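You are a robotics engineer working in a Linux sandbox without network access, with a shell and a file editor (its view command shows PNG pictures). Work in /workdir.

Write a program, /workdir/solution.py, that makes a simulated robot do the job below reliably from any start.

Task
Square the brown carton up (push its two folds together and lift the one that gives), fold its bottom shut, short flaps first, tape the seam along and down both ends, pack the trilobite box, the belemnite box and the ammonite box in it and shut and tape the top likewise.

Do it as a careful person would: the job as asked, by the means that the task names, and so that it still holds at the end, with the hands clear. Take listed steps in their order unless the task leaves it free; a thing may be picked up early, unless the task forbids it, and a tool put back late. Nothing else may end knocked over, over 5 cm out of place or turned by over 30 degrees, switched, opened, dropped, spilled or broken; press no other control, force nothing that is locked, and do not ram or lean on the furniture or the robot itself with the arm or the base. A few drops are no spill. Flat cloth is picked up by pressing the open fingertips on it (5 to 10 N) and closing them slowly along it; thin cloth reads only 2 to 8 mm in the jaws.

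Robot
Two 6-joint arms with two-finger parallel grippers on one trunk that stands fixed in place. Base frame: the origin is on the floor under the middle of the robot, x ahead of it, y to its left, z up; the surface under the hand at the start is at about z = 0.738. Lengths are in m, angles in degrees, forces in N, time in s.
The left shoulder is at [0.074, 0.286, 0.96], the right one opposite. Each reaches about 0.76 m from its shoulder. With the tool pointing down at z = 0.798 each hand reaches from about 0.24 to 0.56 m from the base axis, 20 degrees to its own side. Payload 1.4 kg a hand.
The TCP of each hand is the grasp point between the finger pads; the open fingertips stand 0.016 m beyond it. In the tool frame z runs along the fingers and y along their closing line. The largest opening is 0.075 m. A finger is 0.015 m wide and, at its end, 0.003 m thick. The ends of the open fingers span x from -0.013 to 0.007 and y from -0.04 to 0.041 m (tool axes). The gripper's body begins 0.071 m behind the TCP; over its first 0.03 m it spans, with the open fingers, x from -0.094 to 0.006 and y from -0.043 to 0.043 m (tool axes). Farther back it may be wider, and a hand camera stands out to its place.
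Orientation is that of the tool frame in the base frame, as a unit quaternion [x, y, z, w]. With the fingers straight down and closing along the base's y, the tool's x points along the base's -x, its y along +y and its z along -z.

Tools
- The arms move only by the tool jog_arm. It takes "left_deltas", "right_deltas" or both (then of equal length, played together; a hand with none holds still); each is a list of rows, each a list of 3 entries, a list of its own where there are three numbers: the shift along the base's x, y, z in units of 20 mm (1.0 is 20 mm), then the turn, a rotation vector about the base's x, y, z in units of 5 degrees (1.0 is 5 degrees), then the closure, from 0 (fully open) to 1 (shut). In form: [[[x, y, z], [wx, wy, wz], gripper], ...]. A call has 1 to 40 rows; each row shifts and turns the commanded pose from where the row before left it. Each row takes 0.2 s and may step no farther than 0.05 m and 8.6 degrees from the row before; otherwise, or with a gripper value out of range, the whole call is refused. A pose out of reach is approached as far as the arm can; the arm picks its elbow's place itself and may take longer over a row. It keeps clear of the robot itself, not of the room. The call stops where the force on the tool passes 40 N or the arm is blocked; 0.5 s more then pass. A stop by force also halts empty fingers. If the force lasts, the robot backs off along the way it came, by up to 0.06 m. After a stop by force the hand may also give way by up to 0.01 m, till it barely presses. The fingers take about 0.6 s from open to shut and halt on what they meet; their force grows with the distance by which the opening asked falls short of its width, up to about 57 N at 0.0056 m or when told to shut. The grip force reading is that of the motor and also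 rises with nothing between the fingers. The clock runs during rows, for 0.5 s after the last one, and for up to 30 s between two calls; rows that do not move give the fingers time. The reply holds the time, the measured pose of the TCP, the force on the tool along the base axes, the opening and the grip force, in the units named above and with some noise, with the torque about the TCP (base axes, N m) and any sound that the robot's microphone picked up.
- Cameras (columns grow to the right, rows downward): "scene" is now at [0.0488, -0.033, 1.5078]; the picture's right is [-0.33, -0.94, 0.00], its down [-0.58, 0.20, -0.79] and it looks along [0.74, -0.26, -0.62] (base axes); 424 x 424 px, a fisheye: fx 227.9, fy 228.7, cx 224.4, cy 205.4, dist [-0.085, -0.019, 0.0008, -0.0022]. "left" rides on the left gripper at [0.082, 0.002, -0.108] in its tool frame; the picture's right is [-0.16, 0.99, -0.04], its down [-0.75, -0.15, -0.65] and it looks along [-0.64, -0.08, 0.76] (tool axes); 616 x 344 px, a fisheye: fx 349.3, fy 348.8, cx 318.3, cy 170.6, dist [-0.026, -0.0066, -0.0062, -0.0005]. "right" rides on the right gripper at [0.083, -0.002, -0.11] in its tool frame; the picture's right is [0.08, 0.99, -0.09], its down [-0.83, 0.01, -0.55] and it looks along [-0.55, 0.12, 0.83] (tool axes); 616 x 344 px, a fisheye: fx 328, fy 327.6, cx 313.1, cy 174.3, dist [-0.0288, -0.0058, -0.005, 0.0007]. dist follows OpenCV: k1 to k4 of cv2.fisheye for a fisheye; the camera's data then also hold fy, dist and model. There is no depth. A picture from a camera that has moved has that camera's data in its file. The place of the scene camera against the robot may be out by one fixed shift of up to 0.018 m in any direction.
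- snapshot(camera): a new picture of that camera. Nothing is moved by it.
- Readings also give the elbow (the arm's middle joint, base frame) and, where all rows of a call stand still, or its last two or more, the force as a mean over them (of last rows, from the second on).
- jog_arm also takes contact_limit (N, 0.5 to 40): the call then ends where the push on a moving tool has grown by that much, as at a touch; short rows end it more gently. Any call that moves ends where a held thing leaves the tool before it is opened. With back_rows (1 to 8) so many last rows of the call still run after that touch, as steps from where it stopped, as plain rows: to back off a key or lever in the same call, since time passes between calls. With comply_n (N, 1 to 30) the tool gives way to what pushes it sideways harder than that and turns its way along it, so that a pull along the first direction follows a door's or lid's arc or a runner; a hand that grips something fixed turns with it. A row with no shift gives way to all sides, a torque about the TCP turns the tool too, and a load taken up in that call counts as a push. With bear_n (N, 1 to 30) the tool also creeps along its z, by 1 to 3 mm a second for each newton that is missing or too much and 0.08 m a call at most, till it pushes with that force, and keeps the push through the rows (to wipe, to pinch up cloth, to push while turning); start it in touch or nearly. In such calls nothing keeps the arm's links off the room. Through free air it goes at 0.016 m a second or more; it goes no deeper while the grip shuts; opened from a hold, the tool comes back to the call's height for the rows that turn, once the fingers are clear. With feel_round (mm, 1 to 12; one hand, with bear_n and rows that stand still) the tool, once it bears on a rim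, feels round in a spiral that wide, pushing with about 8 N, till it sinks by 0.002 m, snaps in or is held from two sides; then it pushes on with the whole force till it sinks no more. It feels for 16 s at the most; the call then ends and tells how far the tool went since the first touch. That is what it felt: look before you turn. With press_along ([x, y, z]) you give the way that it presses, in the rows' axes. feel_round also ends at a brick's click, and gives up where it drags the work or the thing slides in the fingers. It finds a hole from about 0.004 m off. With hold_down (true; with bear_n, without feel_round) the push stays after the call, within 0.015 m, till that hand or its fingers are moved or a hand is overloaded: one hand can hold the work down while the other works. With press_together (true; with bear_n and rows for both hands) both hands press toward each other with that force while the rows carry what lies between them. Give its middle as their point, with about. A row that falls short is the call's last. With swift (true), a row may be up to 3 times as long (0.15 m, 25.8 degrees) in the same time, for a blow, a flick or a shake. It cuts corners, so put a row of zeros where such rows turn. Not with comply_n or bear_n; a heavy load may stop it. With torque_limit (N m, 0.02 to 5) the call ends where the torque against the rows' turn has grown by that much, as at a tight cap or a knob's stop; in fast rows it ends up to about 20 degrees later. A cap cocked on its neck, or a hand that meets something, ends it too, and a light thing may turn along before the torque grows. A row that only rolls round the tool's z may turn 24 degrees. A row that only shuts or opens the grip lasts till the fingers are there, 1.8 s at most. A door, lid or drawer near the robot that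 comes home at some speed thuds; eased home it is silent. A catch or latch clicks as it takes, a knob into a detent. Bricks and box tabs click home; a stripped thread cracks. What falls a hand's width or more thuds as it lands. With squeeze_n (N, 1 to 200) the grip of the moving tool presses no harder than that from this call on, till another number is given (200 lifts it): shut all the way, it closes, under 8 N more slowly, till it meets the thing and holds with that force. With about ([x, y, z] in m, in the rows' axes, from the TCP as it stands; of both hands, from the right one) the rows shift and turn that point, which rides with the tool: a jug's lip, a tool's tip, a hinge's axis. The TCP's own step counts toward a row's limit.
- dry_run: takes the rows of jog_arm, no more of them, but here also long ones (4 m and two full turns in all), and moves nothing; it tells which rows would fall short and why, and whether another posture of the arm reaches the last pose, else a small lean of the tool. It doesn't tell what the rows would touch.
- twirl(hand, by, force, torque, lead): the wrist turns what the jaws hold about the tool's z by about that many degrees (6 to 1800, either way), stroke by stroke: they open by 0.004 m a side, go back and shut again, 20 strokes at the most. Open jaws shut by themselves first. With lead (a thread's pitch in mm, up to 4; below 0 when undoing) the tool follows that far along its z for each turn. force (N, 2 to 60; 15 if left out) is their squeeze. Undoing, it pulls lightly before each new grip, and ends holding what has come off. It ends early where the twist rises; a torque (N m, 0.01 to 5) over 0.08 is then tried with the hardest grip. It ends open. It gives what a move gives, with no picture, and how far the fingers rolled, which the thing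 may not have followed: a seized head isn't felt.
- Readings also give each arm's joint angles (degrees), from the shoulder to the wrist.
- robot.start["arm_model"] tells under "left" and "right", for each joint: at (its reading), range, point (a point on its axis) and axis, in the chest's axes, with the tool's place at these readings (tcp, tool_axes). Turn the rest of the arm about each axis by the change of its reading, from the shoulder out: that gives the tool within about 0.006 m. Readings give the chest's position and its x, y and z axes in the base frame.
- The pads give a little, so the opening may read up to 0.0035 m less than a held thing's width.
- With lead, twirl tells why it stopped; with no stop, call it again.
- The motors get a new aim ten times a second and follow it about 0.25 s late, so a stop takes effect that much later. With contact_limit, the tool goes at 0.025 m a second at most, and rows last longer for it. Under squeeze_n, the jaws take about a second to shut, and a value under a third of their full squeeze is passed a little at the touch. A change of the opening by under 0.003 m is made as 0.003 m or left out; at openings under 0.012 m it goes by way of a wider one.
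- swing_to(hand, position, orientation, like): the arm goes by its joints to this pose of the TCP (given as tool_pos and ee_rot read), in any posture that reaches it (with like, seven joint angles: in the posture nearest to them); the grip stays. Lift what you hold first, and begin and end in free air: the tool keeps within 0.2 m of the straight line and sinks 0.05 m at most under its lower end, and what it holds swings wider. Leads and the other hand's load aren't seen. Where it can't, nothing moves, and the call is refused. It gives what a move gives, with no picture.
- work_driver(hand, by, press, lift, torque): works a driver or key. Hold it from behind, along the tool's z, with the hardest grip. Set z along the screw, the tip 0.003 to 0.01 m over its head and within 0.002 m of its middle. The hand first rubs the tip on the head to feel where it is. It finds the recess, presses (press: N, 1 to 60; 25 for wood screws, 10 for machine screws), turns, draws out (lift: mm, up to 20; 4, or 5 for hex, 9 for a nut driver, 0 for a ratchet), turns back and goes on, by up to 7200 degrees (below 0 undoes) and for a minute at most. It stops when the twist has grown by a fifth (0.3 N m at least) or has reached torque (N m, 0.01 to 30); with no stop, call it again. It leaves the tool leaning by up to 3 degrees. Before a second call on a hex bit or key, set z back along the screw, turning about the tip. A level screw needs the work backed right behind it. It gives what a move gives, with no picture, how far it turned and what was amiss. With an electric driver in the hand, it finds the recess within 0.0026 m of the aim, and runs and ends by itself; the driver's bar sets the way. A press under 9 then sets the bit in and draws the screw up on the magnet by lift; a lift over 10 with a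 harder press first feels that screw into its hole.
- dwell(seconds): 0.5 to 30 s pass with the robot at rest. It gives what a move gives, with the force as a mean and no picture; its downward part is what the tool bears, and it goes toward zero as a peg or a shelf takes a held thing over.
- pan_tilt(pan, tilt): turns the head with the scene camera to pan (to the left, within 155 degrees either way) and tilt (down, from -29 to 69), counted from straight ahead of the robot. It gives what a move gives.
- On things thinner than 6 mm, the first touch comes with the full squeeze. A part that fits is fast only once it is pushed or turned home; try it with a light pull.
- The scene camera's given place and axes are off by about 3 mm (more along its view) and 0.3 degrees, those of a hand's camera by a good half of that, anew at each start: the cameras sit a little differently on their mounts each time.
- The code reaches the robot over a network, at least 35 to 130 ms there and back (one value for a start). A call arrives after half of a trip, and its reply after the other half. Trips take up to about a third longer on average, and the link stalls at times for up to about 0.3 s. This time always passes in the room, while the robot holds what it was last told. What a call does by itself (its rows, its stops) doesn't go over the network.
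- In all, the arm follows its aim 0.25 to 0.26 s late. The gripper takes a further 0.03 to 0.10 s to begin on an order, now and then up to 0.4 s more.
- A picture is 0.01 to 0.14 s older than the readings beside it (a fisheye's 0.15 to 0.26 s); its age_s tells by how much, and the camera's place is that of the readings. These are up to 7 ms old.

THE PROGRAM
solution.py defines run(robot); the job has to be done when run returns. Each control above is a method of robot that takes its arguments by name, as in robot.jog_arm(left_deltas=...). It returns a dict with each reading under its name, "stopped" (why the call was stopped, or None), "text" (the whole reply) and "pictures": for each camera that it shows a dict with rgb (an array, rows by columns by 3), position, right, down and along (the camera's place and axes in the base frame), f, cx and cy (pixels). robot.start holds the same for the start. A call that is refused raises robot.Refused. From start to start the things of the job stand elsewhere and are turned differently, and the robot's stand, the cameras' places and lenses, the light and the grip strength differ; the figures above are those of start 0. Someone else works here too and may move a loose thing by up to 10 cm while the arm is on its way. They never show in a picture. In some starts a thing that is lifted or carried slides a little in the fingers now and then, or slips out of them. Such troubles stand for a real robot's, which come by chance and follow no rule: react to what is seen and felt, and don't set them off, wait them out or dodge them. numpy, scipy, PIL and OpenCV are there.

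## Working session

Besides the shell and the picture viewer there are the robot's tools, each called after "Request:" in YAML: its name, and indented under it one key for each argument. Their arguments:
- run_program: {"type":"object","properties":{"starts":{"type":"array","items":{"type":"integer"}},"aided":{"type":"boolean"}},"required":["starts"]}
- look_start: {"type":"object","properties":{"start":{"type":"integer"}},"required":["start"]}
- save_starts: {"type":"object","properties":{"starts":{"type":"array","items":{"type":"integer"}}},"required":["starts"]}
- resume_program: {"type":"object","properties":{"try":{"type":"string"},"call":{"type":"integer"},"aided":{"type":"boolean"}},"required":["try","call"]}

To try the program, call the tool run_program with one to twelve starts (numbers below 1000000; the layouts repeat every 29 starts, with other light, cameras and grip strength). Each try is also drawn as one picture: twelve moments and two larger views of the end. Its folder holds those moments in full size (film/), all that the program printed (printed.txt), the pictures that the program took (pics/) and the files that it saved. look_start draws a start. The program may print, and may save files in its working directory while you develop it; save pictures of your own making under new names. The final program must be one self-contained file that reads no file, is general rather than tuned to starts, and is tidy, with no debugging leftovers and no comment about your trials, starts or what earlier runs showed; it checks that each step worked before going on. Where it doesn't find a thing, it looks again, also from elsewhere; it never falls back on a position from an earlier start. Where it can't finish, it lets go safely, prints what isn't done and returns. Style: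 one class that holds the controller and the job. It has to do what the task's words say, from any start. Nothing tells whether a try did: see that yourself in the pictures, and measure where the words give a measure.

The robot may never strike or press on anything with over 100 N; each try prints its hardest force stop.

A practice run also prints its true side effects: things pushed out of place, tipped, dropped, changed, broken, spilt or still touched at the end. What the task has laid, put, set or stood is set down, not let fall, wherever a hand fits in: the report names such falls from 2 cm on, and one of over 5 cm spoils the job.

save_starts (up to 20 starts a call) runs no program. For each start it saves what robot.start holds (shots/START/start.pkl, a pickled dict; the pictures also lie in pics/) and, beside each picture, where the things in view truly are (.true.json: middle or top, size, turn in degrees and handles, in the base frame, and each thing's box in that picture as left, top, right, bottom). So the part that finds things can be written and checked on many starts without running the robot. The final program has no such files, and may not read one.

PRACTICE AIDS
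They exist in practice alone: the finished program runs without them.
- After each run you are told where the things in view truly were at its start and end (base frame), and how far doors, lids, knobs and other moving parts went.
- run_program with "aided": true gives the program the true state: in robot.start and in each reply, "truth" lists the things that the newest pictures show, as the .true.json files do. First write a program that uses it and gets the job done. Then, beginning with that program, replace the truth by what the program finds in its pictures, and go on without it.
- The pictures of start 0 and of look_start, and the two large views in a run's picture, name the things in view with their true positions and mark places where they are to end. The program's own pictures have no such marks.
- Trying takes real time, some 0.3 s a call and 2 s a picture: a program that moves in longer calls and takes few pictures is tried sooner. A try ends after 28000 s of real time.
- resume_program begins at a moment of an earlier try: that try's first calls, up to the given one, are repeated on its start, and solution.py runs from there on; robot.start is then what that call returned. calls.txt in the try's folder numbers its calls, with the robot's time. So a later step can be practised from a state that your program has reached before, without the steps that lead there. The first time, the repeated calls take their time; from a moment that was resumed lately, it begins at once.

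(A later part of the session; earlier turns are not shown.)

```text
truly, at the end (base frame, m): brown carton middle [0.519, -0.246, 0.786], turned -82.0 degrees; ammonite box middle [0.456, -0.258, 0.759], turned -171.0 degrees; brown carton right top flap middle [0.456, -0.325, 0.828], turned to 90.0 degrees (shut 90.0, open 0.0); brown carton back top flap middle [0.413, -0.267, 0.831], turned to 90.3 degrees (shut 90.0, open 0.0); brown carton back wall middle [0.378, -0.272, 0.786], turned to 92.7 degrees (shut 90.0, open 0.0); brown carton right wall middle [0.462, -0.36, 0.786], turned to 87.3 degrees (shut 90.0, open 0.0); brown carton front top flap middle [0.484, -0.251, 0.831], turned to 90.3 degrees (shut 90.0, open 0.0); brown carton left top flap middle [0.441, -0.193, 0.828], turned to 90.0 degrees (shut 90.0, open 0.0); red tape gun middle [0.442, -0.664, 0.768], turned -5.0 degrees; brown carton left wall middle [0.435, -0.158, 0.786], turned to 87.3 degrees (shut 90.0, open 0.0)
truly, parts that move: brown carton back bottom flap turns from 90 (shut) to 0 (open) degrees: 0 at the start, -8.7 to 90.4 on the way, 90 at the end; brown carton back wall turns from 90 (shut) to 0 (open) degrees: 178 at the start, 45 to 178 on the way, 92.7 at the end; brown carton right bottom flap turns from 90 (shut) to 0 (open) degrees: -0 at the start, -0 to 117.9 on the way, 89.7 at the end; brown carton front bottom flap turns from 90 (shut) to 0 (open) degrees: 0 at the start, -0.8 to 90.4 on the way, 90 at the end; brown carton left bottom flap turns from 90 (shut) to 0 (open) degrees: 0 at the start, 0 to 107.5 on the way, 89.7 at the end; brown carton left wall turns from 90 (shut) to 0 (open) degrees: 2 at the start, 2 to 135 on the way, 87.3 at the end; brown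 carton back top flap turns from 90 (shut) to 0 (open) degrees: 0 at the start, -10.7 to 90.4 on the way, 90.3 at the end; brown carton front top flap turns from 90 (shut) to 0 (open) degrees: 0 at the start, -2.2 to 90.3 on the way, 90.3 at the end

start 500034: the program ran to its end; ended at 1228 s after 686 calls; force stops 0; side effects: none; picture: runs/123_start500034/film.png
truly, at the start (base frame, m): brown carton middle [0.285, -0.112, 0.735], turned -88.0 degrees; trilobite box middle [0.354, 0.083, 0.76], turned 94.0 degrees; brown carton inside top [0.245, -0.113, 0.807], turned -88.0 degrees; belemnite box middle [0.424, 0.095, 0.76], turned 78.0 degrees; ammonite box middle [0.285, 0.062, 0.76], turned -94.0 degrees; brown carton back top flap middle [0.372, -0.248, 0.744], turned to 0.0 degrees (shut 90.0, open 0.0); brown carton back wall middle [0.29, -0.252, 0.744], turned to 178.0 degrees (shut 90.0, open 0.0); loan board middle [0.348, 0.08, 0.739], turned 97.0 degrees; brown carton front top flap middle [0.366, -0.109, 0.735], turned to 0.0 degrees (shut 90.0, open 0.0); brown carton back bottom flap middle [0.209, -0.255, 0.744], turned to 0.0 degrees (shut 90.0, open 0.0); brown carton left top flap middle [0.361, -0.079, 0.741], turned to 0.0 degrees (shut 90.0, open 0.0); brown carton left wall middle [0.284, -0.082, 0.741], turned to 2.0 degrees (shut 90.0, open 0.0); brown carton left bottom flap middle [0.206, -0.085, 0.741], turned to 0.0 degrees (shut 90.0, open 0.0); brown carton front bottom flap middle [0.204, -0.115, 0.735], turned to 0.0 degrees (shut 90.0, open 0.0); carton leaflet middle [0.61, -0.11, 0.866], turned -83.0 degrees; red tape gun middle [0.377, -0.512, 0.762], turned -8.0 degrees
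truly, at the end (base frame, m): brown carton middle [0.463, -0.213, 0.781], turned -82.0 degrees; trilobite box middle [0.407, -0.161, 0.759], turned -175.0 degrees; brown carton inside top [0.392, -0.223, 0.741], turned -82.0 degrees; belemnite box middle [0.422, -0.29, 0.759], turned -175.0 degrees; ammonite box middle [0.416, -0.226, 0.755], turned 7.0 degrees; brown carton right top flap middle [0.4, -0.292, 0.822], turned to 90.0 degrees (shut 90.0, open 0.0); red tape gun middle [0.374, -0.512, 0.762], turned -8.0 degrees; brown carton right wall middle [0.406, -0.327, 0.781], turned to 87.2 degrees (shut 90.0, open 0.0); brown carton back top flap middle [0.357, -0.234, 0.826], turned to 90.3 degrees (shut 90.0, open 0.0); brown carton back wall middle [0.321, -0.239, 0.781], turned to 92.8 degrees (shut 90.0, open 0.0); brown carton front top flap middle [0.427, -0.218, 0.826], turned to 90.3 degrees (shut 90.0, open 0.0); brown carton back bottom flap middle [0.357, -0.234, 0.735], turned to 90.0 degrees (shut 90.0, open 0.0); brown carton left top flap middle [0.385, -0.16, 0.822], turned to 90.0 degrees (shut 90.0, open 0.0); brown carton front bottom flap middle [0.427, -0.218, 0.735], turned to 90.0 degrees (shut 90.0, open 0.0); brown carton left bottom flap middle [0.385, -0.16, 0.739], turned to 89.7 degrees (shut 90.0, open 0.0); brown carton left wall middle [0.378, -0.125, 0.781], turned to 87.2 degrees (shut 90.0, open 0.0)
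truly, parts that move: brown carton back top flap turns from 90 (shut) to 0 (open) degrees: 0 at the start, -4.4 to 90.4 on the way, 90.3 at the end; brown carton back wall turns from 90 (shut) to 0 (open) degrees: 178 at the start, 45 to 178 on the way, 92.8 at the end; brown carton front top flap turns from 90 (shut) to 0 (open) degrees: 0 at the start, -4.3 to 90.4 on the way, 90.3 at the end; brown carton back bottom flap turns from 90 (shut) to 0 (open) degrees: 0 at the start, -13 to 90.4 on the way, 90 at the end; brown carton left top flap turns from 90 (shut) to 0 (open) degrees: 0 at the start, 0 to 110.8 on the way, 90 at the end; brown carton left wall turns from 90 (shut) to 0 (open) degrees: 2 at the start, 2 to 135 on the way, 87.2 at the end; brown carton left bottom flap turns from 90 (shut) to 0 (open) degrees: 0 at the start, -0.2 to 112.5 on the way, 89.7 at the end; brown carton front bottom flap turns from 90 (shut) to 0 (open) degrees: 0 at the start, -1.7 to 90.4 on the way, 90 at the end

start 500035: the program ran to its end; ended at 985 s after 523 calls; force stops 0; side effects: none; picture: runs/123_start500035/film.png
truly, at the start (base frame, m): brown carton middle [0.4, -0.171, 0.749], turned -100.0 degrees; trilobite box middle [0.297, 0.035, 0.773], turned 91.0 degrees; brown carton inside top [0.361, -0.163, 0.821], turned -100.0 degrees; belemnite box middle [0.461, 0.043, 0.773], turned -99.0 degrees; ammonite box middle [0.377, 0.035, 0.773], turned 169.0 degrees; brown carton front bottom flap middle [0.32, -0.156, 0.749], turned to 0.0 degrees (shut 90.0, open 0.0); brown carton left bottom flap middle [0.329, -0.127, 0.755], turned to 0.0 degrees (shut 90.0, open 0.0); brown carton back bottom flap middle [0.295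, -0.294, 0.758], turned to 0.0 degrees (shut 90.0, open 0.0); brown carton back wall middle [0.375, -0.308, 0.758], turned to 178.0 degrees (shut 90.0, open 0.0); brown carton left wall middle [0.405, -0.141, 0.755], turned to 2.0 degrees (shut 90.0, open 0.0); brown carton front top flap middle [0.48, -0.185, 0.749], turned to 0.0 degrees (shut 90.0, open 0.0); brown carton left top flap middle [0.481, -0.155, 0.755], turned to 0.0 degrees (shut 90.0, open 0.0); brown carton back top flap middle [0.455, -0.323, 0.758], turned to 0.0 degrees (shut 90.0, open 0.0); loan board middle [0.377, 0.035, 0.753], turned 90.0 degrees; red tape gun middle [0.407, -0.552, 0.776], turned -6.0 degrees; carton leaflet middle [0.721, -0.25, 0.88], turned -82.0 degrees
truly, at the end (base frame, m): brown carton middle [0.53, -0.189, 0.795], turned -84.0 degrees; trilobite box middle [0.471, -0.134, 0.773], turned -175.0 degrees; belemnite box middle [0.482, -0.262, 0.773], turned 3.0 degrees; ammonite box middle [0.473, -0.197, 0.769], turned 6.0 degrees; red tape gun middle [0.411, -0.551, 0.776], turned -5.0 degrees; brown carton right top flap middle [0.464, -0.265, 0.837], turned to 90.0 degrees (shut 90.0, open 0.0); brown carton right wall middle [0.469, -0.3, 0.795], turned to 87.3 degrees (shut 90.0, open 0.0); brown carton back top flap middle [0.424, -0.205, 0.84], turned to 90.3 degrees (shut 90.0, open 0.0); brown carton back wall middle [0.388, -0.209, 0.795], turned to 92.7 degrees (shut 90.0, open 0.0); brown carton front top flap middle [0.495, -0.192, 0.84], turned to 90.3 degrees (shut 90.0, open 0.0); brown carton left top flap middle [0.454, -0.133, 0.837], turned to 90.0 degrees (shut 90.0, open 0.0); brown carton left wall middle [0.449, -0.097, 0.795], turned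 to 87.3 degrees (shut 90.0, open 0.0)
truly, parts that move: brown carton front bottom flap turns from 90 (shut) to 0 (open) degrees: 0 at the start, 0 to 90.4 on the way, 90 at the end; brown carton left bottom flap turns from 90 (shut) to 0 (open) degrees: 0 at the start, 0 to 108.5 on the way, 89.7 at the end; brown carton back bottom flap turns from 90 (shut) to 0 (open) degrees: 0 at the start, -6.9 to 90.4 on the way, 90 at the end; brown carton back wall turns from 90 (shut) to 0 (open) degrees: 178 at the start, 45 to 178 on the way, 92.7 at the end; brown carton left wall turns from 90 (shut) to 0 (open) degrees: 2 at the start, 2 to 135 on the way, 87.3 at the end; brown carton front top flap turns from 90 (shut) to 0 (open) degrees: 0 at the start, -3.1 to 90.4 on the way, 90.3 at the end; brown carton left top flap turns from 90 (shut) to 0 (open) degrees: 0 at the start, 0 to 111.7 on the way, 90 at the end; brown carton back top flap turns from 90 (shut) to 0 (open) degrees: 0 at the start, -10.2 to 90.4 on the way, 90.3 at the end
```

```bash
cd /workdir && dev/sum 123 | cut -c1-420; grep -h "note inside" runs/123*/log.txt | awk '{print $3}' | sort -g | tr '\n' ' '; echo; awk '/^== 9/{f=1} f' runs/123_start500032/log.txt | cut -c1-190 | head -90
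```

```text
123_start500024 L6 t945 [47 72 84 132 173 238 247 259 285 313 340 388 430 490 DONE] err  flanks=10 picks=3
    177:seen mv26 q0.97 ; 187:seen mv47 q0.97 ; 436:hug<shove reach
123_start500025 L7 t949 [48 78 90 138 176 235 244 256 280 307 349 397 437 494 DONE] err  flanks=10 picks=4
    180:seen mv60 q0.96 ; 185:seen mv44 q0.97 
123_start500026 L8 t1083 [47 72 84 132 211 271 283 295 365 425 452 500 536 593 DONE] err  flanks=9 picks=7 drag_gur:clu-40
    140:grip_gun<take_gun STOP  row 5 (right hand): the held thing left the tool; the commanded ; 215:seen mv26 q0.96 ; tape17/0.07; 323:jaws<pick_up STOP  row 4 (right hand): the held thing left the tool; the commanded 
123_start500027 L9 t993 [48 82 94 142 181 241 250 262 307 348 390 439 479 537 DONE] err  flanks=10 picks=6
    52:seen mv26 q0.95 ; 185:seen mv28 q0.90 ; 190:seen mv45 q0.82 ; 488:seen mv31 q0.69 
123_start500028 L10 t1047 [48 80 92 140 182 240 249 261 303 346 390 438 477 537 DONE] err  flanks=9 picks=6 packl:amm-17
    186:seen mv47 q0.92 ; 486:seen mv26 q0.90 
123_start500029 L11 t967 [47 81 93 141 180 239 248 260 287 331 373 422 459 517 DONE] err  flanks=10 picks=5
    51:seen mv30 q0.94 ; tape17/0.33; 463:seen mv7 q0.59 
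123_start500030 L12 t1061 [48 83 95 148 228 286 295 307 351 394 422 471 509 569 DONE] err  flanks=10 picks=5 move_gur:gun-23
    74:travel<rest STOP  row 10 (right hand): the force on the tool passed its limit at 4; 157:grip_gun<take_gun STOP  row 6 (right hand): the held thing left the tool; the commanded ; 518:seen mv26 q0.94 
123_start500031 L13 t1082 [48 73 85 133 170 227 236 248 293 336 430 478 517 574 DONE] err  flanks=9 picks=9
    364:take_box<pack STOP  row 1 (right hand): the held thing left the tool; the commanded ; 369:seen mv0 q0.44 ; 526:seen mv31 q0.43 
123_start500032 L14 t1631 [48 82 94 142 417 473 482 494 597 662] err  flanks=7 shorts=2 longs=2 strips=2 picks=42 drag_gur:gun-28 move_gur:gun-24 move_gur:clu-25 drag_gur:clu-25
    152:travel<lay_strip STOP  row 1 (right hand): the held thing left the tool; the commanded ; 327:grip_gun<take_gun STOP  row 27 (right hand): the held thing left the tool; the commanded; 327:thud; 338:jaws<drag_gun STOP  row 6 (right hand): the held thing left the tool; the commanded ; 353:jaws<drag_gun STOP  row 26 (right hand): the held thing left the tool; the commanded; 523:take_box<pack STOP  row 6 (right ha
123_start500033 L15 t1088 [48 86 98 151 191 256 265 277 302 371 418 466 507 568 DONE] err  flanks=14 picks=21
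    511:seen mv0 q0.37 
123_start500034 L16 t1228 [48 78 97 176 188 246 320 379 388 400 437 482 510 561 600 659 DONE] err  flanks=12 stands=20 3is_openF=7 strips=5 picks=5 stand_ur:car-9 packr:bel-11
    87:seen mv87 q0.94 ; 87:travel<flank reach; TROUBLE the carton is out of reach; 106:seen mv93 q0.80 ; 116:seen mv92 q0.80 ; 126:seen mv94 q0.80 ; 136:seen mv96 q0.80 ; 146:seen mv104 q0.81 ; 156:seen mv107 q0.81 ; 166:seen mv109 q0.79 ; TROUBLE the carton can't be stood up; ...; 541:bend_long<shut_far reach; 543:shut_far<fold_flaps reach
123_start500035 L17 t985 [48 72 84 132 174 234 243 255 281 324 350 398 438 497 DONE] err  flanks=9 picks=4
    178:seen mv54 q0.77 
0 0 0 0 0 0 0 0 0 0.000338 0.00118 0.0105 0.0597 0.061 0.0619 0.062 0.0635 0.0642 0.0679 0.0683 0.071 0.072 0.0725 0.0732 0.0744 0.0747 0.0762 0.0764 0.0769 0.0788 0.0788 0.0813 0.0837 0.0864 0.0869 0.0894 0.0906 0.0931 0.0933 0.0953 0.101 0.102 0.105 0.11 0.127 
== 9 packing the trilobite box call 494
! plan_box (0.563 left [368,273,775,3,0,-29,0] [430,0,767,0,0,-29,0]) 
495 t1033 travel<rest r [282,-456,989] e[0,-1,-1] w30 q[-36,-4,103,67,87,-1] 
496 t1035 travel<take_box l [360,272,821] e[-7,0,-4] w75 q[7,2,141,10,95,9] 
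  # 498 left 
499 t1038 take_box<pack l [366,268,784] e[-3,0,-3] w65 q[8,10,144,-3,96,10] 
500 t1039 settle<take_box l [367,268,785] e[-2,0,-2] w65 q[8,10,144,-3,96,10] 
501 t1040 settle<take_box l [370,268,788] e[1,0,1] w65 q[8,10,144,-2,96,10] 
502 t1041 take_box<pack l [361,270,757] e[-7,2,-3] w65 q[8,16,146,-10,96,10] 
503 t1042 settle<pick_up l [367,267,758] e[-2,-1,-2] w65 q[8,17,146,-11,96,10] 
504 t1043 settle<pick_up l [370,267,760] e[1,-1,0] w65 q[8,17,146,-11,96,10] 
505 t1044 jaws<pick_up l [370,267,760] e[1,-1,1] w47 q[8,16,146,-10,96,10]  NEAR {'l:trilobite': -52}
506 t1046 take_box<pack l [374,267,814] e[5,-1,4] w47 q[8,5,142,3,96,10] 
507 t1049 travel<put_down l [427,-1,792] e[-3,-1,0] w47 q[44,40,93,25,110,39] 
508 t1050 put_down<pack l [428,-2,753] e[-2,-2,1] w47 q[44,45,95,18,110,40] 
509 t1051 let_go<put_down l [427,-2,750] e[-3,-2,-1] w47 q[44,45,95,18,110,40] 
510 t1052 jaws<let_go l [426,-2,750] e[-4,-2,-2] w66 q[44,45,95,18,110,40] 
511 t1054 put_down<pack l [434,-8,846] e[4,-8,4] w66 q[44,36,88,33,110,40] 
! plan_box (0.65 right [430,0,767,0,0,-5,0] None) 
512 t1058 travel<rest l [282,457,993] e[1,2,3] w66 q[-34,-6,104,66,91,1] 
513 t1063 travel<take_box r [410,-3,814] e[-4,-3,-3] w75 q[37,53,62,64,90,38] 
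  # 515 right 
516 t1066 take_box<pack r [408,-1,776] e[-1,0,-3] w66 q[38,54,68,55,90,39] 
517 t1066 settle<take_box r [406,-2,774] e[-2,-1,-5] w66 q[38,54,69,54,90,40] 
518 t1067 settle<take_box r [407,-1,774] e[-1,0,-5] w66 q[38,54,69,54,90,40] 
519 t1068 take_box<pack r [408,0,750] e[0,1,-2] w66 q[38,56,70,51,90,40] 
520 t1069 settle<pick_up r [407,-1,748] e[-1,0,-4] w66 q[38,56,71,50,90,40] 
521 t1070 settle<pick_up r [404,-4,747] e[-4,-3,-5] w66 q[38,56,71,50,90,40] 
522 t1072 jaws<pick_up r [403,-4,747] e[-6,-3,-5] w48 q[38,56,71,51,90,40]  NEAR {'r:trilobite': -44}
523 t1073 take_box<pack r [406,-1,795] e[-2,0,-7] w48 q[38,52,67,58,90,40] 
  STOP  row 6 (right hand): the held thing left the tool; the commanded pose is now the measured one 
  SWING 525 left None
  SWING 526 right None
527 t1078 let_go<travel r [413,0,923] e[0,0,0] w0 q[37,40,59,70,90,40] 
528 t1079 jaws<let_go r [412,0,923] e[-1,1,0] w75 q[37,40,59,70,90,40] 
  # 529 scene 
  seen [446,-201] 28 moved 0  q0.89 
530 t1084 travel<look_inside r [462,-232,933] e[-1,0,-3] w75 q[20,27,82,70,101,-96] 
  # 532 right 
  note inside 0
533 t1087 travel<look_inside r [468,-244,932] e[-1,2,-3] w75 q[22,26,86,66,110,-96] 
  # 535 right 
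  note inside 0
536 t1090 travel<look_inside r [450,-212,934] e[-1,-1,-2] w75 q[22,26,82,72,98,-95] 
  # 538 right 
  note inside 0
539 t1097 travel<rest l [251,492,992] e[0,1,2] w66 q[-44,-6,104,66,91,1] | r [251,-491,990] e[0,-1,0] w75 q[-46,-4,102,67,87,0] 
  # 540 scene 
  seen [446,-201] 28 moved 0  q0.85 
  note fallen [0.418,0.025,0.767,78.5] 0.793
! plan_box (0.626 left [418,25,767,258,0,-17,0] [430,0,767,0,0,-17,0]) 
541 t1099 travel<rest r [283,-453,990] e[2,2,0] w75 q[-36,-5,103,67,86,0] 
542 t1104 travel<take_box l [418,38,817] e[-3,-2,0] w75 q[35,41,82,50,75,-66] 
  # 544 left 
  note fallen [0.41,0.027,0.767,57.5] 0.838
! plan_box (0.65 right [410,27,767,418,0,-5,0] None) 
545 t1112 travel<rest l [280,455,990] e[-1,0,0] w75 q[-34,-6,105,66,91,0] 
546 t1117 travel<take_box r [396,12,816] e[-6,-1,0] w75 q[42,52,62,63,86,-14] 
  # 548 right 
  note fallen [0.414,0.023,0.767,74.5] 0.839
! plan_box (0.625 left [414,23,767,614,0,-17,0] [430,0,767,0,0,-17,0]) 
549 t1125 travel<rest r [278,-453,989] e[-3,2,-1] w75 q[-36,-4,103,68,87,0] 
550 t1130 travel<take_box l [416,38,817] e[-3,-1,0] w75 q[35,41,82,52,74,-70] 
  # 552 left 
  note fallen [0.41,0.027,0.767,55] 0.828
! plan_box (0.65 right [410,27,767,775,0,-5,0] None) 
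553 t1138 travel<rest l [280,455,992] e[-1,0,2] w75 q[-34,-6,104,67,91,0] 
554 t1143 travel<take_box r [394,14,816] e[-7,0,-1] w75 q[43,53,61,63,86,-12] 
  # 556 right 
  note fallen [0.415,0.024,0.767,75] 0.843
! plan_box (0.626 left [415,24,767,975,0,-17,0] [430,0,767,0,0,-17,0]) 0.5s
557 t1151 travel<rest r [279,-455,991] e[-2,0,1] w75 q[-36,-4,102,68,87,0] 
558 t1156 travel<take_box l [417,38,816] e[-2,0,-1] w75 q[35,42,81,52,74,-69] 
  # 560 left 
  note fallen [0.41,0.026,0.767,55] 0.831
! plan_box (0.65 right [410,26,767,1135,0,-5,0] None) 
561 t1163 travel<rest l [281,455,991] e[0,0,1] w75 q[-34,-6,105,66,91,0] 
562 t1169 travel<take_box r [394,13,817] e[-7,1,0] w75 q[43,53,61,63,86,-12] 
  # 564 right 
  note fallen [0.415,0.024,0.767,74.5] 0.826
! plan_box (0.625 left [415,24,767,1334,0,-17,0] [430,0,767,0,0,-17,0]) 
565 t1177 travel<rest r [277,-453,989] e[-4,2,-1] w75 q[-36,-5,103,68,87,0] 
566 t1182 travel<take_box l [416,39,815] e[-3,0,-2] w75 q[35,42,82,52,74,-70] 
  # 568 left 
  note fallen [0.408,0.024,0.767,53] 0.828
! plan_box (0.65 right [408,24,767,1493,0,-5,0] None) 
569 t1189 travel<rest l [280,455,990] e[-1,1,0] w75 q[-34,-6,105,66,91,0] 
570 t1194 travel<take_box r [393,13,814] e[-5,2,-3] w75 q[42,52,62,62,86,-10] 
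  # 572 right 
  note fallen [0.415,0.024,0.767,75] 0.827
```

```bash
cd /workdir && awk '/^== 2/{f=1} /^== 4/{f=0} f' runs/123_start500034/log.txt | sed 's/ q\[[^]]*\]//g' | cut -c1-170 | head -64; grep -n "TROUBLE\|^==" runs/123_start500034/log.txt | cut -c1-100 | head -12
```

```text
== 2 squaring the carton up call 48
! flat_place [370,-270,735,0] 1.8s
49 t90 travel<flank l [274,-39,784] e[-7,4,-1] w0 | r [291,-322,786] e[-1,1,0] w0 
  # 50 scene 
  seen [286,-179] 4 moved 5  q0.98 
51 t93 hug<shove l [270,-37,746] e[-5,3,0] F[0,-1,-5] w0 | r [292,-318,747] e[-5,1,2] F[0,0,-5] w0 
52 t97 hug<shove l [371,-132,803] e[1,-2,-2] w0 | r [373,-411,804] e[3,-1,-2] w0 
  # 53 scene 
  seen [352,-264] -2 moved 19  q0.96 
54 t99 travel<flank l [351,-123,777] e[-6,2,-9] w0 | r [343,-403,784] e[-4,1,-2] w0 
  # 55 scene 
  seen [353,-260] -1 moved 4  q0.96 
56 t101 hug<shove l [352,-119,747] e[-3,1,1] F[0,0,-5] w0 | r [349,-400,745] e[-1,0,-1] F[0,0,-4] w0 
57 t104 hug<shove l [371,-131,804] e[1,-1,-1] w0 | r [373,-409,805] e[3,1,-1] w0 
  # 58 scene 
  seen [358,-265] -2 moved 13  q0.96 
59 t106 travel<flank l [361,-80,752] e[-3,4,-8] w0 | r [353,-449,759] e[1,-3,0] w0 
  # 60 scene 
  seen [358,-265] -2 moved 1  q0.96 
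61 t108 feel_table<prise l [358,-78,734] e[-6,6,0] F[0,-2,-5] w0 | r [349,-448,734] e[-3,-2,0] F[0,1,-3] w0 
62 t109 feel_table<prise l [366,-85,743] e[2,-1,1] w0 | r [351,-447,741] e[-1,-1,-1] w0 
63 t110 hug<prise l [364,-87,736] e[0,-1,8] w0 | r [347,-441,741] e[-5,3,-2] w0 
64 t111 settle<prise r [354,-445,746] e[2,-1,2] w0 
65 t112 settle<prise r [353,-445,745] e[1,-1,2] w0 
66 t114 hug<prise l [366,-93,737] e[2,2,8] F[0,-6,-4] w0 | r [351,-431,745] e[-1,3,1] F[0,3,0] w0 
  note 0.339 0.00197 0.00983
67 t118 unfold<prise l [366,-95,737] e[2,0,3] F[0,-6,-1] w0 | r [353,-384,843] e[-1,1,-3] F[0,6,0] w0 
  note 0.0306
68 t120 unfold<prise l [365,-95,737] e[1,0,3] F[0,-4,-1] w0 | r [357,-274,876] e[0,9,-2] F[0,0,0] w0 
! prise True 
69 t121 overbend<square_up r [358,-278,875] e[1,5,-3] F[-1,-2,-2] w0 
70 t123 overbend<square_up l [369,-73,805] e[4,-3,1] w0 
71 t127 travel<rest l [281,457,991] e[0,2,1] w0 
72 t130 overbend<square_up r [359,-198,837] e[-2,-19,20] F[0,4,-16] w0 
73 t131 overbend<square_up r [359,-198,837] e[-2,-19,20] F[0,3,-18] w0 
75 t149 overbend<square_up r [355,-306,873] e[-1,-1,-5] F[0,0,1] w0 
76 t151 overbend<square_up r [356,-306,935] e[0,-2,-3] w0 
  # 77 scene 
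  seen [363,-192] -3 moved 4  q0.98 
  # 78 scene 
== 3 turning its bottom up call 78
! plan_stand (-0.702 right ([257,-246,885] z[0.64,-0.68,-0.36]x[-0.61,-0.74,0.3]) [380,-230,735,10]) 1.2s
! plan_stand (0.323 left ([291,-157,885] z[-0.05,-0.97,-0.23]x[0.91,0.05,-0.41]) [380,-230,735,-5]) 1.3s
! plan_stand (-0.46 right ([261,-223,885] z[0.61,-0.68,-0.41]x[-0.65,-0.72,0.23]) [380,-230,735,10]) 1.2s
! plan_stand (-0.442 right ([271,-284,885] z[0.33,0.93,-0.13]x[-0.92,0.35,0.16]) [380,-230,735,-5]) 1.1s
! plan_stand (0.337 right ([278,-315,885] z[0.53,0.79,-0.32]x[-0.8,0.59,0.12]) [380,-230,735,-5]) 1.0s
79 t162 travel<flank l [366,-61,799] e[-4,1,-4] w0 | r [354,-322,800] e[-3,0,-3] w0 
  # 80 scene 
  seen [362,-192] -4 moved 1  q0.98 
81 t164 hug<shove l [370,-89,769] e[1,-1,5] F[-1,-4,-1] w0 | r [350,-295,763] e[-5,0,-2] F[1,4,1] w0 
82 t168 hug<shove l [275,-139,804] e[0,-6,6] w0 | r [426,-347,794] e[1,0,-4] w0 
  # 83 scene 
  seen [360,-229] 33 moved 15 sk-12 q0.98 
! plan_stand (0.263 right ([295,-319,885] z[0.51,0.74,-0.44]x[-0.76,0.63,0.16]) [380,-230,735,-5]) 0.9s
84 t174 travel<rest l [283,456,991] e[2,2,1] w0 
85 t178 travel<stand_up r [265,-327,876] e[-3,6,-1] w41  NEAR {'r:carton': -9}
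  # 86 scene 
  seen [342,-218] 26 moved 23 sk-12 q0.98 
! plan_stand (-0.195 right ([268,-300,885] z[0.32,0.88,-0.36]x[-0.85,0.44,0.3]) [380,-230,735,-5]) 1.0s
! plan_stand (0.122 left ([261,-144,885] z[-0.05,-0.97,-0.23]x[0.91,0.05,-0.41]) [380,-230,735,-5]) 1.2s
! plan_stand (-0.674 right ([256,-204,885] z[0.35,-0.89,-0.3]x[-0.82,-0.45,0.36]) [380,-230,735,25]) 1.2s
! plan_stand (-0.143 right ([277,-323,885] z[0.63,0.76,-0.18]x[-0.76,0.65,0.1]) [380,-230,735,-5]) 1.0s
! plan_stand (0.283 right ([268,-335,885] z[0.48,0.76,-0.44]x[-0.79,0.6,0.16]) [380,-230,735,-5]) 0.9s
87 t188 travel<flank l [280,-101,802] e[-5,1,0] w0 | r [400,-331,813] e[0,5,11] w3 
1:== 0 finding the things call 0
23:== 1 making room call 30
45:== 2 squaring the carton up call 48
85:== 3 turning its bottom up call 78
111:TROUBLE the carton is out of reach
122:== 3 turning its bottom up call 97
228:TROUBLE the carton can't be stood up
239:== 3 turning its bottom up call 176
256:== 4 folding the bottom call 188
332:== 5 taping the bottom from one end call 246
417:== 6 taping the bottom from the other end call 320
489:== 7 tipping the carton over call 379
```

```bash
cd /workdir && cat src/o_carton.py
```

```text
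    # ------------------------------------------------------------------ the carton between two fingertips

    def grasp(self):
        return HUGS[self.form.rim if self.form.posture == "standing" else self.form.posture]

    def outline(self):
        x, y, _ = np.abs([centre + (CORNERS * half) @ axes.T for centre, axes, half in carton_shape(self.form)]).max((0, 1))
        return np.vstack([border(x, y, 0.008, 7), CORNERS[1::2] * [x, y, 0.008]])

    def contact(self, hand, place, half, gap=0.0):
        """Where a fingertip is at this gap from the card, of which a wide one leads upward, and the way it presses."""
        way = -Z if self.form.posture == "flat" and half < 0.15 else SIDE[hand] * frame(place)[1][:, 1]
        return at(place, -SIDE[hand] * half * Y) - min(gap, 0.027) * way + lack(0.027, gap) * Z, way

    def hug(self, half, *stops, trims=None, step=0.02, turn=6.0):
        """Lead both fingertips through stops: the place between them, the hands' axes, their gap to the card, their force."""
        paths = {hand: [] for hand in SIDE}
        for place, axes, gap, force in stops:
            for hand, path in paths.items():
                p, way = self.contact(hand, place, half, gap)
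                path.append((p + (trims[hand] * Z if trims else 0), axes[hand], force * way))
        return self.sweep(paths, step=step, turn=turn)

    def flank(self, half, place, axes, gap=0.04):
        """Bring the shut fingertips near the card and look; return by how much the carton's place differs."""
        before, self.closure = self.carton, {hand: 1.0 for hand in SIDE}
        contacts = {hand: self.contact(hand, place, half, gap) for hand in SIDE}
        self.travel({hand: (p + 0.025 * (1 + way[2]) * Z, axes[hand]) for hand, (p, way) in contacts.items()})
        self.track()
        return self.carton - before

    def feel_table(self):
        """Touch the felt with both fingertips, to learn their heights."""
        stops = {}
        for hand in SIDE:
            p, axes = self.aimed(hand, TIP)
            low = np.r_[p[:2], self.table + np.abs(axes[2, :2]) @ [0.006, 0.003]]
            stops[hand] = [(low + 0.006 * Z, axes), (low - 0.002 * Z, axes, -3 * Z)]
        self.sweep(stops, step=0.006)
        for hand in SIDE:
            self.shift[hand] = self.shift[hand] - np.clip(self.miss(hand)[2] - 0.001, -0.008, 0.008) * Z
        self.sweep({hand: own[:1] for hand, own in stops.items()})

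    def course(self, goal):
        """Places that lead the carton to a goal, round the other things."""
        way = goal - self.carton
        t = np.linspace(0, 1, int(max(abs(way[3]) / 10, np.linalg.norm(way[:2]) / 0.025)) + 2)[:, None]
        courses = [self.carton + way * np.minimum(t * [k, k, 1, j], 1)
                   - np.minimum(2 - np.abs(4 * t - 2), 1) * [back, aside, 0, 0]
                   for back, aside in ((0, 0), (0.025, 0), (0, 0.025), (0.025, 0.025), (0.045, 0))
                   for k, j in ((1, 1), (2.5, 1), (1, 2.5))]
        return least(courses,
                     [lack(self.room(own, self.outline(), "carton")[0], 0.02).sum() + i / 3000 for i, own in enumerate(courses)])

    def plan_shove(self, goal):
        """The squeeze that takes the carton nearest to a goal: its ease, half its width, its places and the hands' axes."""
        places, shape, (*size, height, _) = self.course(goal), carton_shape(self.form), self.grasp()
        gains = np.linspace(0, 1 + abs(goal[3] - self.carton[3]) / 90, len(places))
        best = -np.inf, -1, None, None
        for quarter in range(4):
            first, half = wrap(self.carton[3] + 90 * quarter), size[1 - quarter % 2]
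            own = places + [0, 0, height, first - self.carton[3]]
            own = own[np.cumprod(np.abs(own[:, 3] - 5) < 68) > 0]
            if len(own) < 2 or quarter % 2 and (self.form.posture == "lying" or shears(self.form)):
                continue
            axes, eases = {}, {}
            for hand, side in SIDE.items():
                twist = own[:, 3:] + SQUEEZES[:, 0] - SQUEEZES[:, 4] * (own[:, 3:] - first)
                axes[hand], eases[hand] = squeeze_axes(side, twist, *SQUEEZES[:, 1:4].T), np.ones(twist.shape)
                if self.form.posture == "flat":
                    eases[hand][axes[hand][..., 2, 2] > -0.77] = -1
                for i, place in enumerate(own):
                    alive = eases[hand][i] > -0.1
                    eases[hand][i:, alive] = np.minimum(eases[hand][i, alive], self.ease(
                        hand, self.contact(hand, place, half, 0.003)[0], axes[hand][i, alive], carton=placed(places[i], shape)))
            both = np.min([ease.max(1) for ease in eases.values()], 0)
            scores = gains[:len(own)] + 0.5 * both - 6 * lack(both, 0.2)
            last = scores[1:].argmax() + 1
            if scores[last] > best[0]:
                picks = {hand: np.argmax(np.minimum(eases[hand][last], 0.6) - np.abs(SQUEEZES[:, 1]) / 400
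                                         + (axes[hand][0] * self.aim[hand][1]).sum((1, 2)) / 20) for hand in SIDE}
                best = scores[last], both[last], half, [(own[i], {hand: axes[hand][i, picks[hand]] for hand in SIDE})
                                                        for i in range(last + 1)]
        return best[1:]

    def is_crowded(self, half, place, axes):
        """Whether the arms come too near each other in a squeeze."""
        left, right = ((self.contact(hand, place, half)[0] - axes[hand] @ TIP, axes[hand]) for hand in SIDE)
        return self.gaps("right", *right, other=left)["arm"] < 0.055

    def draw_in(self):
        """With one fingertip, bring the carton nearer to where both hands reach it."""
        (*size, height, force), flat, options = self.grasp(), self.form.posture == "flat", []
        for quarter, way in enumerate(rot("z", self.carton[3] + 90 * np.arange(4)) @ X):
            p = at(self.carton, height * Z) - (not flat) * (size[quarter % 2] + 0.02) * way
            gain = way @ unit([0.3, -0.1, self.table] - self.carton[:3])
            for hand in SIDE if gain > 0.3 and size[quarter % 2] else ():
                axes, ease = self.stance(hand, [p], rot("z", heading(p - shoulder(hand))) @ rot("y", -10) @ DOWN)
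                if ease > -0.1:
                    options.append((gain + ease, hand, p, axes, way))
        if not options:
            raise Trouble("the carton is out of reach")
        _, hand, p, axes, way = max(options, key=lambda option: option[0])
        self.closure[hand] = 1.0
        self.rest(MATE[hand])
        self.travel({hand: (p + 0.03 * Z, axes)})
        self.move(hand, *[(p + by * way, axes, -force * flat * Z) for by in (0, 0.055)],
                  (p + 0.045 * way + 0.04 * Z, axes), step=0.01)
        self.set_carton(self.carton + np.r_[0.04 * way, 0])
        self.rest(hand)
        self.track()

    def plan_lead(self, goal):
        """How well a hand on a long flap takes the open carton toward a goal; which hand, through which poses, and where to."""
        ways, places, options = grid(np.arange(-0.06, 0.07, 0.03), range(-45, 46, 15), (90, -90)), self.course(goal), []
        holds = rot("x", ways[:, 1]) @ rot("z", ways[:, 2]) @ DOWN
        for hand, face in product(SIDE, ("near", "far")):
            edge = flap_point(self.form.rim, self.form.skew, face, 0, FLAP - 0.008, CARD / 2) + ways[:, :1] * Y
            poses = [(at(place, edge), frame(place)[1] @ holds) for place in places]
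            ease = np.minimum.accumulate([self.ease(hand, p + np.array([[0 * Z], [0.04 * Z]]), axes, TCP, opening=0.04,
                                                    carton=placed(place, carton_shape(self.form)[:2])).min(0)
                                          for place, (p, axes) in zip(places, poses)])[1:]
            score = np.linspace(0, 1, len(places))[1:, None] + ease / 2 - 8 * lack(ease, 0.15) - np.abs(ways) @ [2, 0.002, 0]
            last, way = np.unravel_index(score.argmax(), score.shape)
            options.append((score.max(), hand, [(p[way], axes[way]) for p, axes in poses[:last + 2]], places[last + 1]))
        return max(options, key=lambda option: option[0])

    def lead(self, goal):
        """Lead the open carton, which a squeeze may fold up again, by a long flap; False if no hand can do so."""
        score, hand, poses, end = self.plan_lead(goal)
        if score < 0:
            return False
        self.rest(MATE[hand])
        self.closure[hand] = 0.3
        self.travel({hand: (poses[0][0] + 0.045 * Z, poses[0][1])}, TCP)
        if self.track() < 0.015:
            self.move(hand, poses[0], point=TCP, step=0.015)
            self.jaws(hand, 0, squeeze_n=30)
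            if self.width(hand) > 0.0015 and self.move(hand, *poses, point=TCP, step=0.012, turn=4):
                self.set_carton(end)
            self.jaws(hand, 0.03)
            self.nudge(hand, 0.05 * Z, step=0.015)
            self.rest(hand)
            self.track()
        return True

    def shove(self, goal, within=0.02):
        """Move and turn the carton on the table until it is at a place."""
        for _ in range(12):
            if apart(goal - self.carton) < within:
                return
            if self.form.posture == "standing" and shears(self.form) and max(self.form.flaps) < 45 and self.lead(goal):
                continue
            for target in (goal, self.carton - [0.03, 0, 0, 0], np.r_[(self.carton + IDEAL)[:2] / 2, self.carton[2:]]):
                ease, half, stops = self.plan_shove(target)
                if ease > -0.1:
                    break
            else:
                self.draw_in()
                continue
            while len(stops) > 2 and self.is_crowded(half, *stops[-1]):
                stops.pop()
            end = self.carton + stops[-1][0] - stops[0][0]
            error = self.flank(half, *stops[0])
            if apart(error) < 0.03:
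                stops = [(place + error * share, axes) for (place, axes), share in zip(stops, np.linspace(1, 0, len(stops)))]
                force = self.grasp()[3]
                self.hug(half, (*stops[0], 0.012, 0), (*stops[0], 0, 0), (*stops[0], 0, force), step=0.01)
                self.hug(half, *[(*stop, 0, force) for stop in stops + stops[-1:] * 2],
                         *[(*stops[-1], gap, 0) for gap in (0, 0.02, 0.06)])
                self.set_carton(end)
                self.track()
        raise Trouble("the carton can't be brought into place")

    def choose_spot(self, thing=TCP, distance=0.0):
        """The standing carton's place: near the ideal, with room to turn it and swing it over, and so far from a thing."""
        places = self.places(0.01, [IDEAL[3]])
        outline = np.vstack([ring(0.01 * Z, 0.125, 24), ring(0.01 * Z, 0.05), ring(0.12 * Z, 0.17, 16)]) * [0.8, 1, 1]
        things, felt = self.room(places, outline, "carton", "gun")
        stretch, away = (np.linalg.norm(places[:, :2] - point[:2], axis=1) for point in (shoulder("left"), thing))
        return least(places, (places - IDEAL)[:, :2] ** 2 @ [32, 12] + 3 * lack(things, 0.05) + 8 * lack(things, 0.025)
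                     + 6 * lack(felt, 0.01) + 9 * lack(0.675, stretch) + 5 * lack(away, distance))

    def flat_place(self, *skip):
        """The place near its spot where the flat carton has room, and the left hand gets at its left fold."""
        places = self.places(0.01, range(-25, 11, 5), self.spot, 0.2)
        things, felt = self.room(places, np.vstack([self.outline(), grid([-0.03, 0.03], [-0.22, 0.2], [0.008])]), "carton", *skip)
        cost = (np.linalg.norm(places[:, :2] - at(self.spot, 0.01, -0.04, 0)[:2], axis=1) + np.abs(places[:, 3] + 15) / 400
                + 5 * lack(things, 0.025) + 4 * lack(felt, -0.03))
        places, cost = places[np.argsort(cost)[:900]], np.sort(cost)[:900]
        tips = at_all(places, np.array([[0, 0.14, 0.014], [0, 0.18, 0.006]]))
        ease = np.max([self.ease("left", tips, squeeze_axes(-1, places[:, 3:], pitch, lean), carton=[]).min(1)
                       for pitch in (-12, 0, 12) for lean in (28, 37)], 0)
        return least(places, cost + lack(ease, 0.3))

    def square_up(self):
        """Push the flat carton's folds together, lift the right one and bend it past square, so that it stays square."""
        goal = None
        for height in (0.0092, 0.0085, 0.01, 0.0075, 0.011, 0.006, 0.0125):
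            if self.form.posture != "flat":
                self.set_carton(np.r_[at(self.carton, 0, -SHORT / 2, 0), self.carton[3]], posture="flat")
                self.track()
            goal = self.flat_place() if goal is None else goal
            self.shove(goal, 0.018)
            if self.prise(height):
                self.overbend()
                if abs(self.form.skew) < 45:
                    return
        raise Trouble("the carton doesn't open")

    def prise(self, height):
        """Open the flat carton half way, with a fingertip at this height on its right fold; False if it stays flat."""
        place, half = self.carton, (LONG + SHORT) / 2
        axes = {hand: self.stance(hand, at(place, grid([0], -side * (half + np.array([0.002, 0.011])), [0.006])),
                                  squeeze_axes(side, place[3], 0, 31 - 4 * side), touch=("table", "carton", "board"))[0]
                for hand, side in SIDE.items()}
        if apart(self.flank(half, place, axes, 0.011)) > 0.006:
            return False
        self.feel_table()
        trims = {"left": -0.006, "right": height - 0.0005}
        for _ in range(4):
            self.hug(half, (place, axes, 0.009, 0), trims=trims, step=0.004)
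            self.settle("right", within=0.001, tries=2)
            self.hug(half, (place, axes, 0, 3), trims=trims, step=0.004)
            left, right = (self.pose(hand, TIP)[0][2] - self.table for hand in SIDE)
            shut = self.span()
            held = abs(shut - 2 * half) < 0.01 and left < 0.008 and right < height + 0.0035
            self.note(shut, left, right)
            if not held or abs(right - height) < 0.0016:
                break
            trims["right"] -= 0.6 * np.clip(right - height, -0.005, 0.005)
        if held:
            trims = {"left": -0.004, "right": trims["right"] - 0.008}
            self.set_carton(np.r_[at(place, 0, SHORT / 2, 0), place[3]], posture="lying", skew=-88)
            self.unfold(axes, trims, (6, 12), (10, 14), (12, 21), (15, 19), (20, 13), (27, 10), (35, 8), (42, 7), (50, 6))
            self.note(shut - self.span())
            if 0.018 < shut - self.span() < 0.05:
                self.unfold(axes, trims, *[(angle, 4) for angle in range(55, 96, 5)])
                return True
            self.unfold(axes, trims, (20, 4), (2, 3))
        self.hug(half, (place + [0, 0, 0.012, 0], axes, 0.01, 0), (place + [0, 0, 0.03, 0], axes, 0.01, 0))
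        self.set_carton(place, posture="flat")
        self.track()
        return False

    def span(self):
        return np.linalg.norm(self.pose("left", TIP)[0] - self.pose("right", TIP)[0])

    def unfold(self, axes, trims, *stages):
        """Follow the right fold through these angles, while pushing the folds together with these forces."""
        stops = {hand: [] for hand in SIDE}
        for angle, force in stages:
            left, _, right, _ = at(self.carton, folds(angle))
            stops["left"].append((left + trims["left"] * Z, axes["left"], force * (unit(right - left) * [1, 1, 0] - 0.08 * Z)))
            stops["right"].append((right + trims["right"] * Z, axes["right"], force * unit(left - right)))
        self.sweep(stops)

    def overbend(self):
        """With the right hand alone, bend the opened carton on as far as it goes, and let it spring back."""
        place, (_, axes), hand = self.carton, frame(self.carton), self.aim["right"][1]

        def stop(angle, along, onward=0.0):
            wall = axes @ rot("x", -angle)
            return (at(place, folds(angle)[2]), axes @ rot("x", -0.6 * np.clip(angle - 95, 0, 35)) @ axes.T @ hand,
                    wall @ [0, along, onward])

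        self.move("right", stop(95, 4, 1))
        p, own = self.aimed("left", TIP)
        self.move("left", (p + axes @ [0, 0.012, 0.006], own), (p + axes @ [0, 0.025, 0.07], own))
        self.set_carton(place, skew=0)
        self.rest("left")
        self.move("right", *[stop(angle, 4, 0.6) for angle in range(100, 131, 5)],
                  *[stop(angle, 2.4, 1.4) for angle in (135, 140, 143, 146, 146)])
        self.move("right", stop(146, 3.5, 2.5))
        self.call("dwell", seconds=15)
        self.move("right", *[stop(angle, 1.5, 0.6) for angle in range(140, 85, -6)])
        self.nudge("right", 0.06 * Z, step=0.01)
        self.track()

    def plan_stand(self, place):
        """How easily the carton that lies here is stood up by its top flap; by which hand, through which poses, and where."""
        ways = grid(range(-60, 61, 10), np.arange(-0.06, 0.07, 0.02), (90, -90), (12, 20, 28))
        holds = rot("z", ways[:, 0]) @ rot("y", -90) @ rot("z", ways[:, 2]) @ DOWN
        arms = [0.013 - self.form.rim - FLAP, 0, SHORT + 1.5 * CARD] + ways[:, 1:2] * Y
        first, options = np.r_[at(place, self.form.rim - WALL / 2, 0, 0), place[3]], []
        *lower, upper = placed(place, carton_shape(self.form))
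        for turn in (0, -15, 15, -30, 30):
            goal, poses = self.spot + [0, 0, 0, turn], []
            last = np.r_[at(goal, -SHORT / 2 - CARD, 0, 0), goal[3]]
            for angle, rise in ((0, 0.005), (28, 0.005), (45, 0.02), (60, 0.02),
                                (75, 0.02), (87, 0.016), (87, -0.007), (87, 0.045)):
                edge, axes = frame(first + (last - first) * min(angle / 75, 1))
                poses.append((edge + arms @ (axes @ rot("y", angle)).T + rise * Z,
                              axes @ rot("y", np.maximum(angle, ways[:, 3])) @ holds))
            for hand in SIDE:
                ease = np.min([self.ease(hand, poses[0][0] - back * frame(first)[1][:, 0],
                                         poses[0][1], TCP, opening=opening, carton=sides)
                               for back, opening, sides in ((0, 0.04, lower), (0.045, 0.04, lower), (0, 0.09, [upper]))]
                              + [self.ease(hand, *pose, TCP, carton=[]) for pose in poses[1:]], 0)
                score = np.minimum(ease, 0.4 + ease / 5) - np.abs(ways) @ [1 / 500, 1.5, 0, 1 / 300] / 2 - abs(turn) / 200
                options.append((score.max(), hand, [(p[score.argmax()], axes[score.argmax()]) for p, axes in poses], goal))
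        return max(options, key=lambda option: option[0])

    def lying_place(self, turn):
        """The place with this heading, near its spot, where the lying carton has room."""
        places = self.places(0.01, [turn], self.spot, 0.12)
        things, felt = self.room(places, self.outline(), "carton")
        return least(places, np.linalg.norm((places - self.spot)[:, :2] * [2, 1], axis=1)
                     + 8 * lack(things, 0.02) + 4 * lack(felt, -0.04))

    def stand_up(self):
        """Take the lying carton by its top flap and stand it on its far end."""
        for _ in range(7):
            if self.form.posture == "standing":
                return
            ease, hand, poses, goal = self.plan_stand(self.carton)
            if ease < 0.05:
                self.shove(max(map(self.lying_place, (-30, -15, 20, 35)), key=lambda place: self.plan_stand(place)[0]))
                _, hand, poses, goal = self.plan_stand(self.carton)
            before, flap, (p, axes) = self.carton, self.obstacles["carton"][3][0], poses[0]
            self.rest(MATE[hand])
            self.closure[hand] = 0.45
            self.travel({hand: (p - 0.045 * frame(before)[1][:, 0], axes)}, TCP)
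            if self.track() > 0.02:
                continue
            self.move(hand, (p + self.obstacles["carton"][3][0] - flap, axes), point=TCP, step=0.012)
            self.jaws(hand, 0, squeeze_n=12)
            self.move(hand, poses[1], point=TCP, step=0.012, turn=3)
            held = 0.0015 < self.width(hand) and self.move(hand, *poses[2:-1], point=TCP, step=0.009, turn=3, squeeze_n=30)
            self.jaws(hand, 0.03)
            self.nudge(hand, 0.052 * Z if held else -0.03 * frame(before)[1][:, 0], step=0.015)
            self.set_carton(goal, posture="standing", flaps=(0, 0, 0, 0))
            self.rest(hand)
            view = self.look()
            self.track(view)
            if not self.is_open(view):
                self.set_carton(before, posture="lying")
                self.track(view)
        raise Trouble("the carton can't be stood up")

    def lay_down(self):
        """Tip the upended carton over between two fingertips on its short walls, so that its open end faces the robot."""
        half = LONG / 2 + CARD
        arc = np.array([[-0.025, 0.11, 0], [-0.045, 0.14, 15], [-0.06, 0.157, 40],
                        [-0.025, 0.146, 40], [0.01, 0.13, 40], [0.045, 0.097, 40]])
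        options = grid(range(-70, -9, 15), range(-20, 41, 15), (30, 40, 52), (-30, 0, 30))
        for _ in range(5):
            self.shove(self.spot, 0.03)
            places, holds = np.array([np.r_[at(self.carton, x, 0, z), self.carton[3]] for x, z, _ in arc]), {}
            turns = rot("z", self.carton[3]) @ rot("y", arc[:, 2])
            for hand, side in SIDE.items():
                own = rot("y", options[:, 0]) @ squeeze_axes(side, side * options[:, 1], 0, *options[:, 2:].T)
                ease = np.min([self.ease(hand, self.contact(hand, place, half, 0.002)[0], turn @ own,
                                         carton=placed(place, [(TCP, np.eye(3), np.array([0.13, half, 0.11]))]))
                               for place, turn in zip(places, turns)], 0)
                holds[hand] = least(own, np.abs(options - [-55, 20, 40, 0]).sum(1) / 400 - np.minimum(ease, 0.7))
                self.note(hand, ease.max())
            stances = [{hand: turn @ holds[hand] for hand in SIDE} for turn in turns]
            error = self.flank(half, places[0], stances[0])
            if apart(error) > 0.03:
                continue
            stops = list(zip(places + error, stances))
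            self.hug(half, (*stops[0], 0.015, 0), (*stops[0], 0, 0), (*stops[0], 0, 9), step=0.01)
            self.hug(half, *[(*stop, 0, 9) for stop in stops[1:3]], step=0.009, turn=4)
            self.peek()
            self.hug(half, *[(*stop, 0, 9) for stop in stops[3:]], (*stops[-1], 0, 0), (*stops[-1], 0.025, 0), step=0.009)
            self.set_carton(np.r_[at(self.carton, 0.04, 0, 0), self.carton[3]], posture="lying", rim=UPRIGHT)
            self.rest(*SIDE)
            view = self.look()
            self.track(view, posture="standing", flaps=(0, 0, 0, 0))
            if self.is_open(view):
                return
            self.track(view, rim=UPENDED, flaps=(90, 90, 90, 90))
            stripe = self.stripe(view, grid([0], np.linspace(-0.08, 0.08, 9), [UPENDED + CARD]))
            if (stripe > 0.5 * TAPED).sum() < 5 or not self.is_taped():
                return self.track(view, posture="lying", rim=UPRIGHT)
        raise Trouble("the carton can't be tipped over")
```

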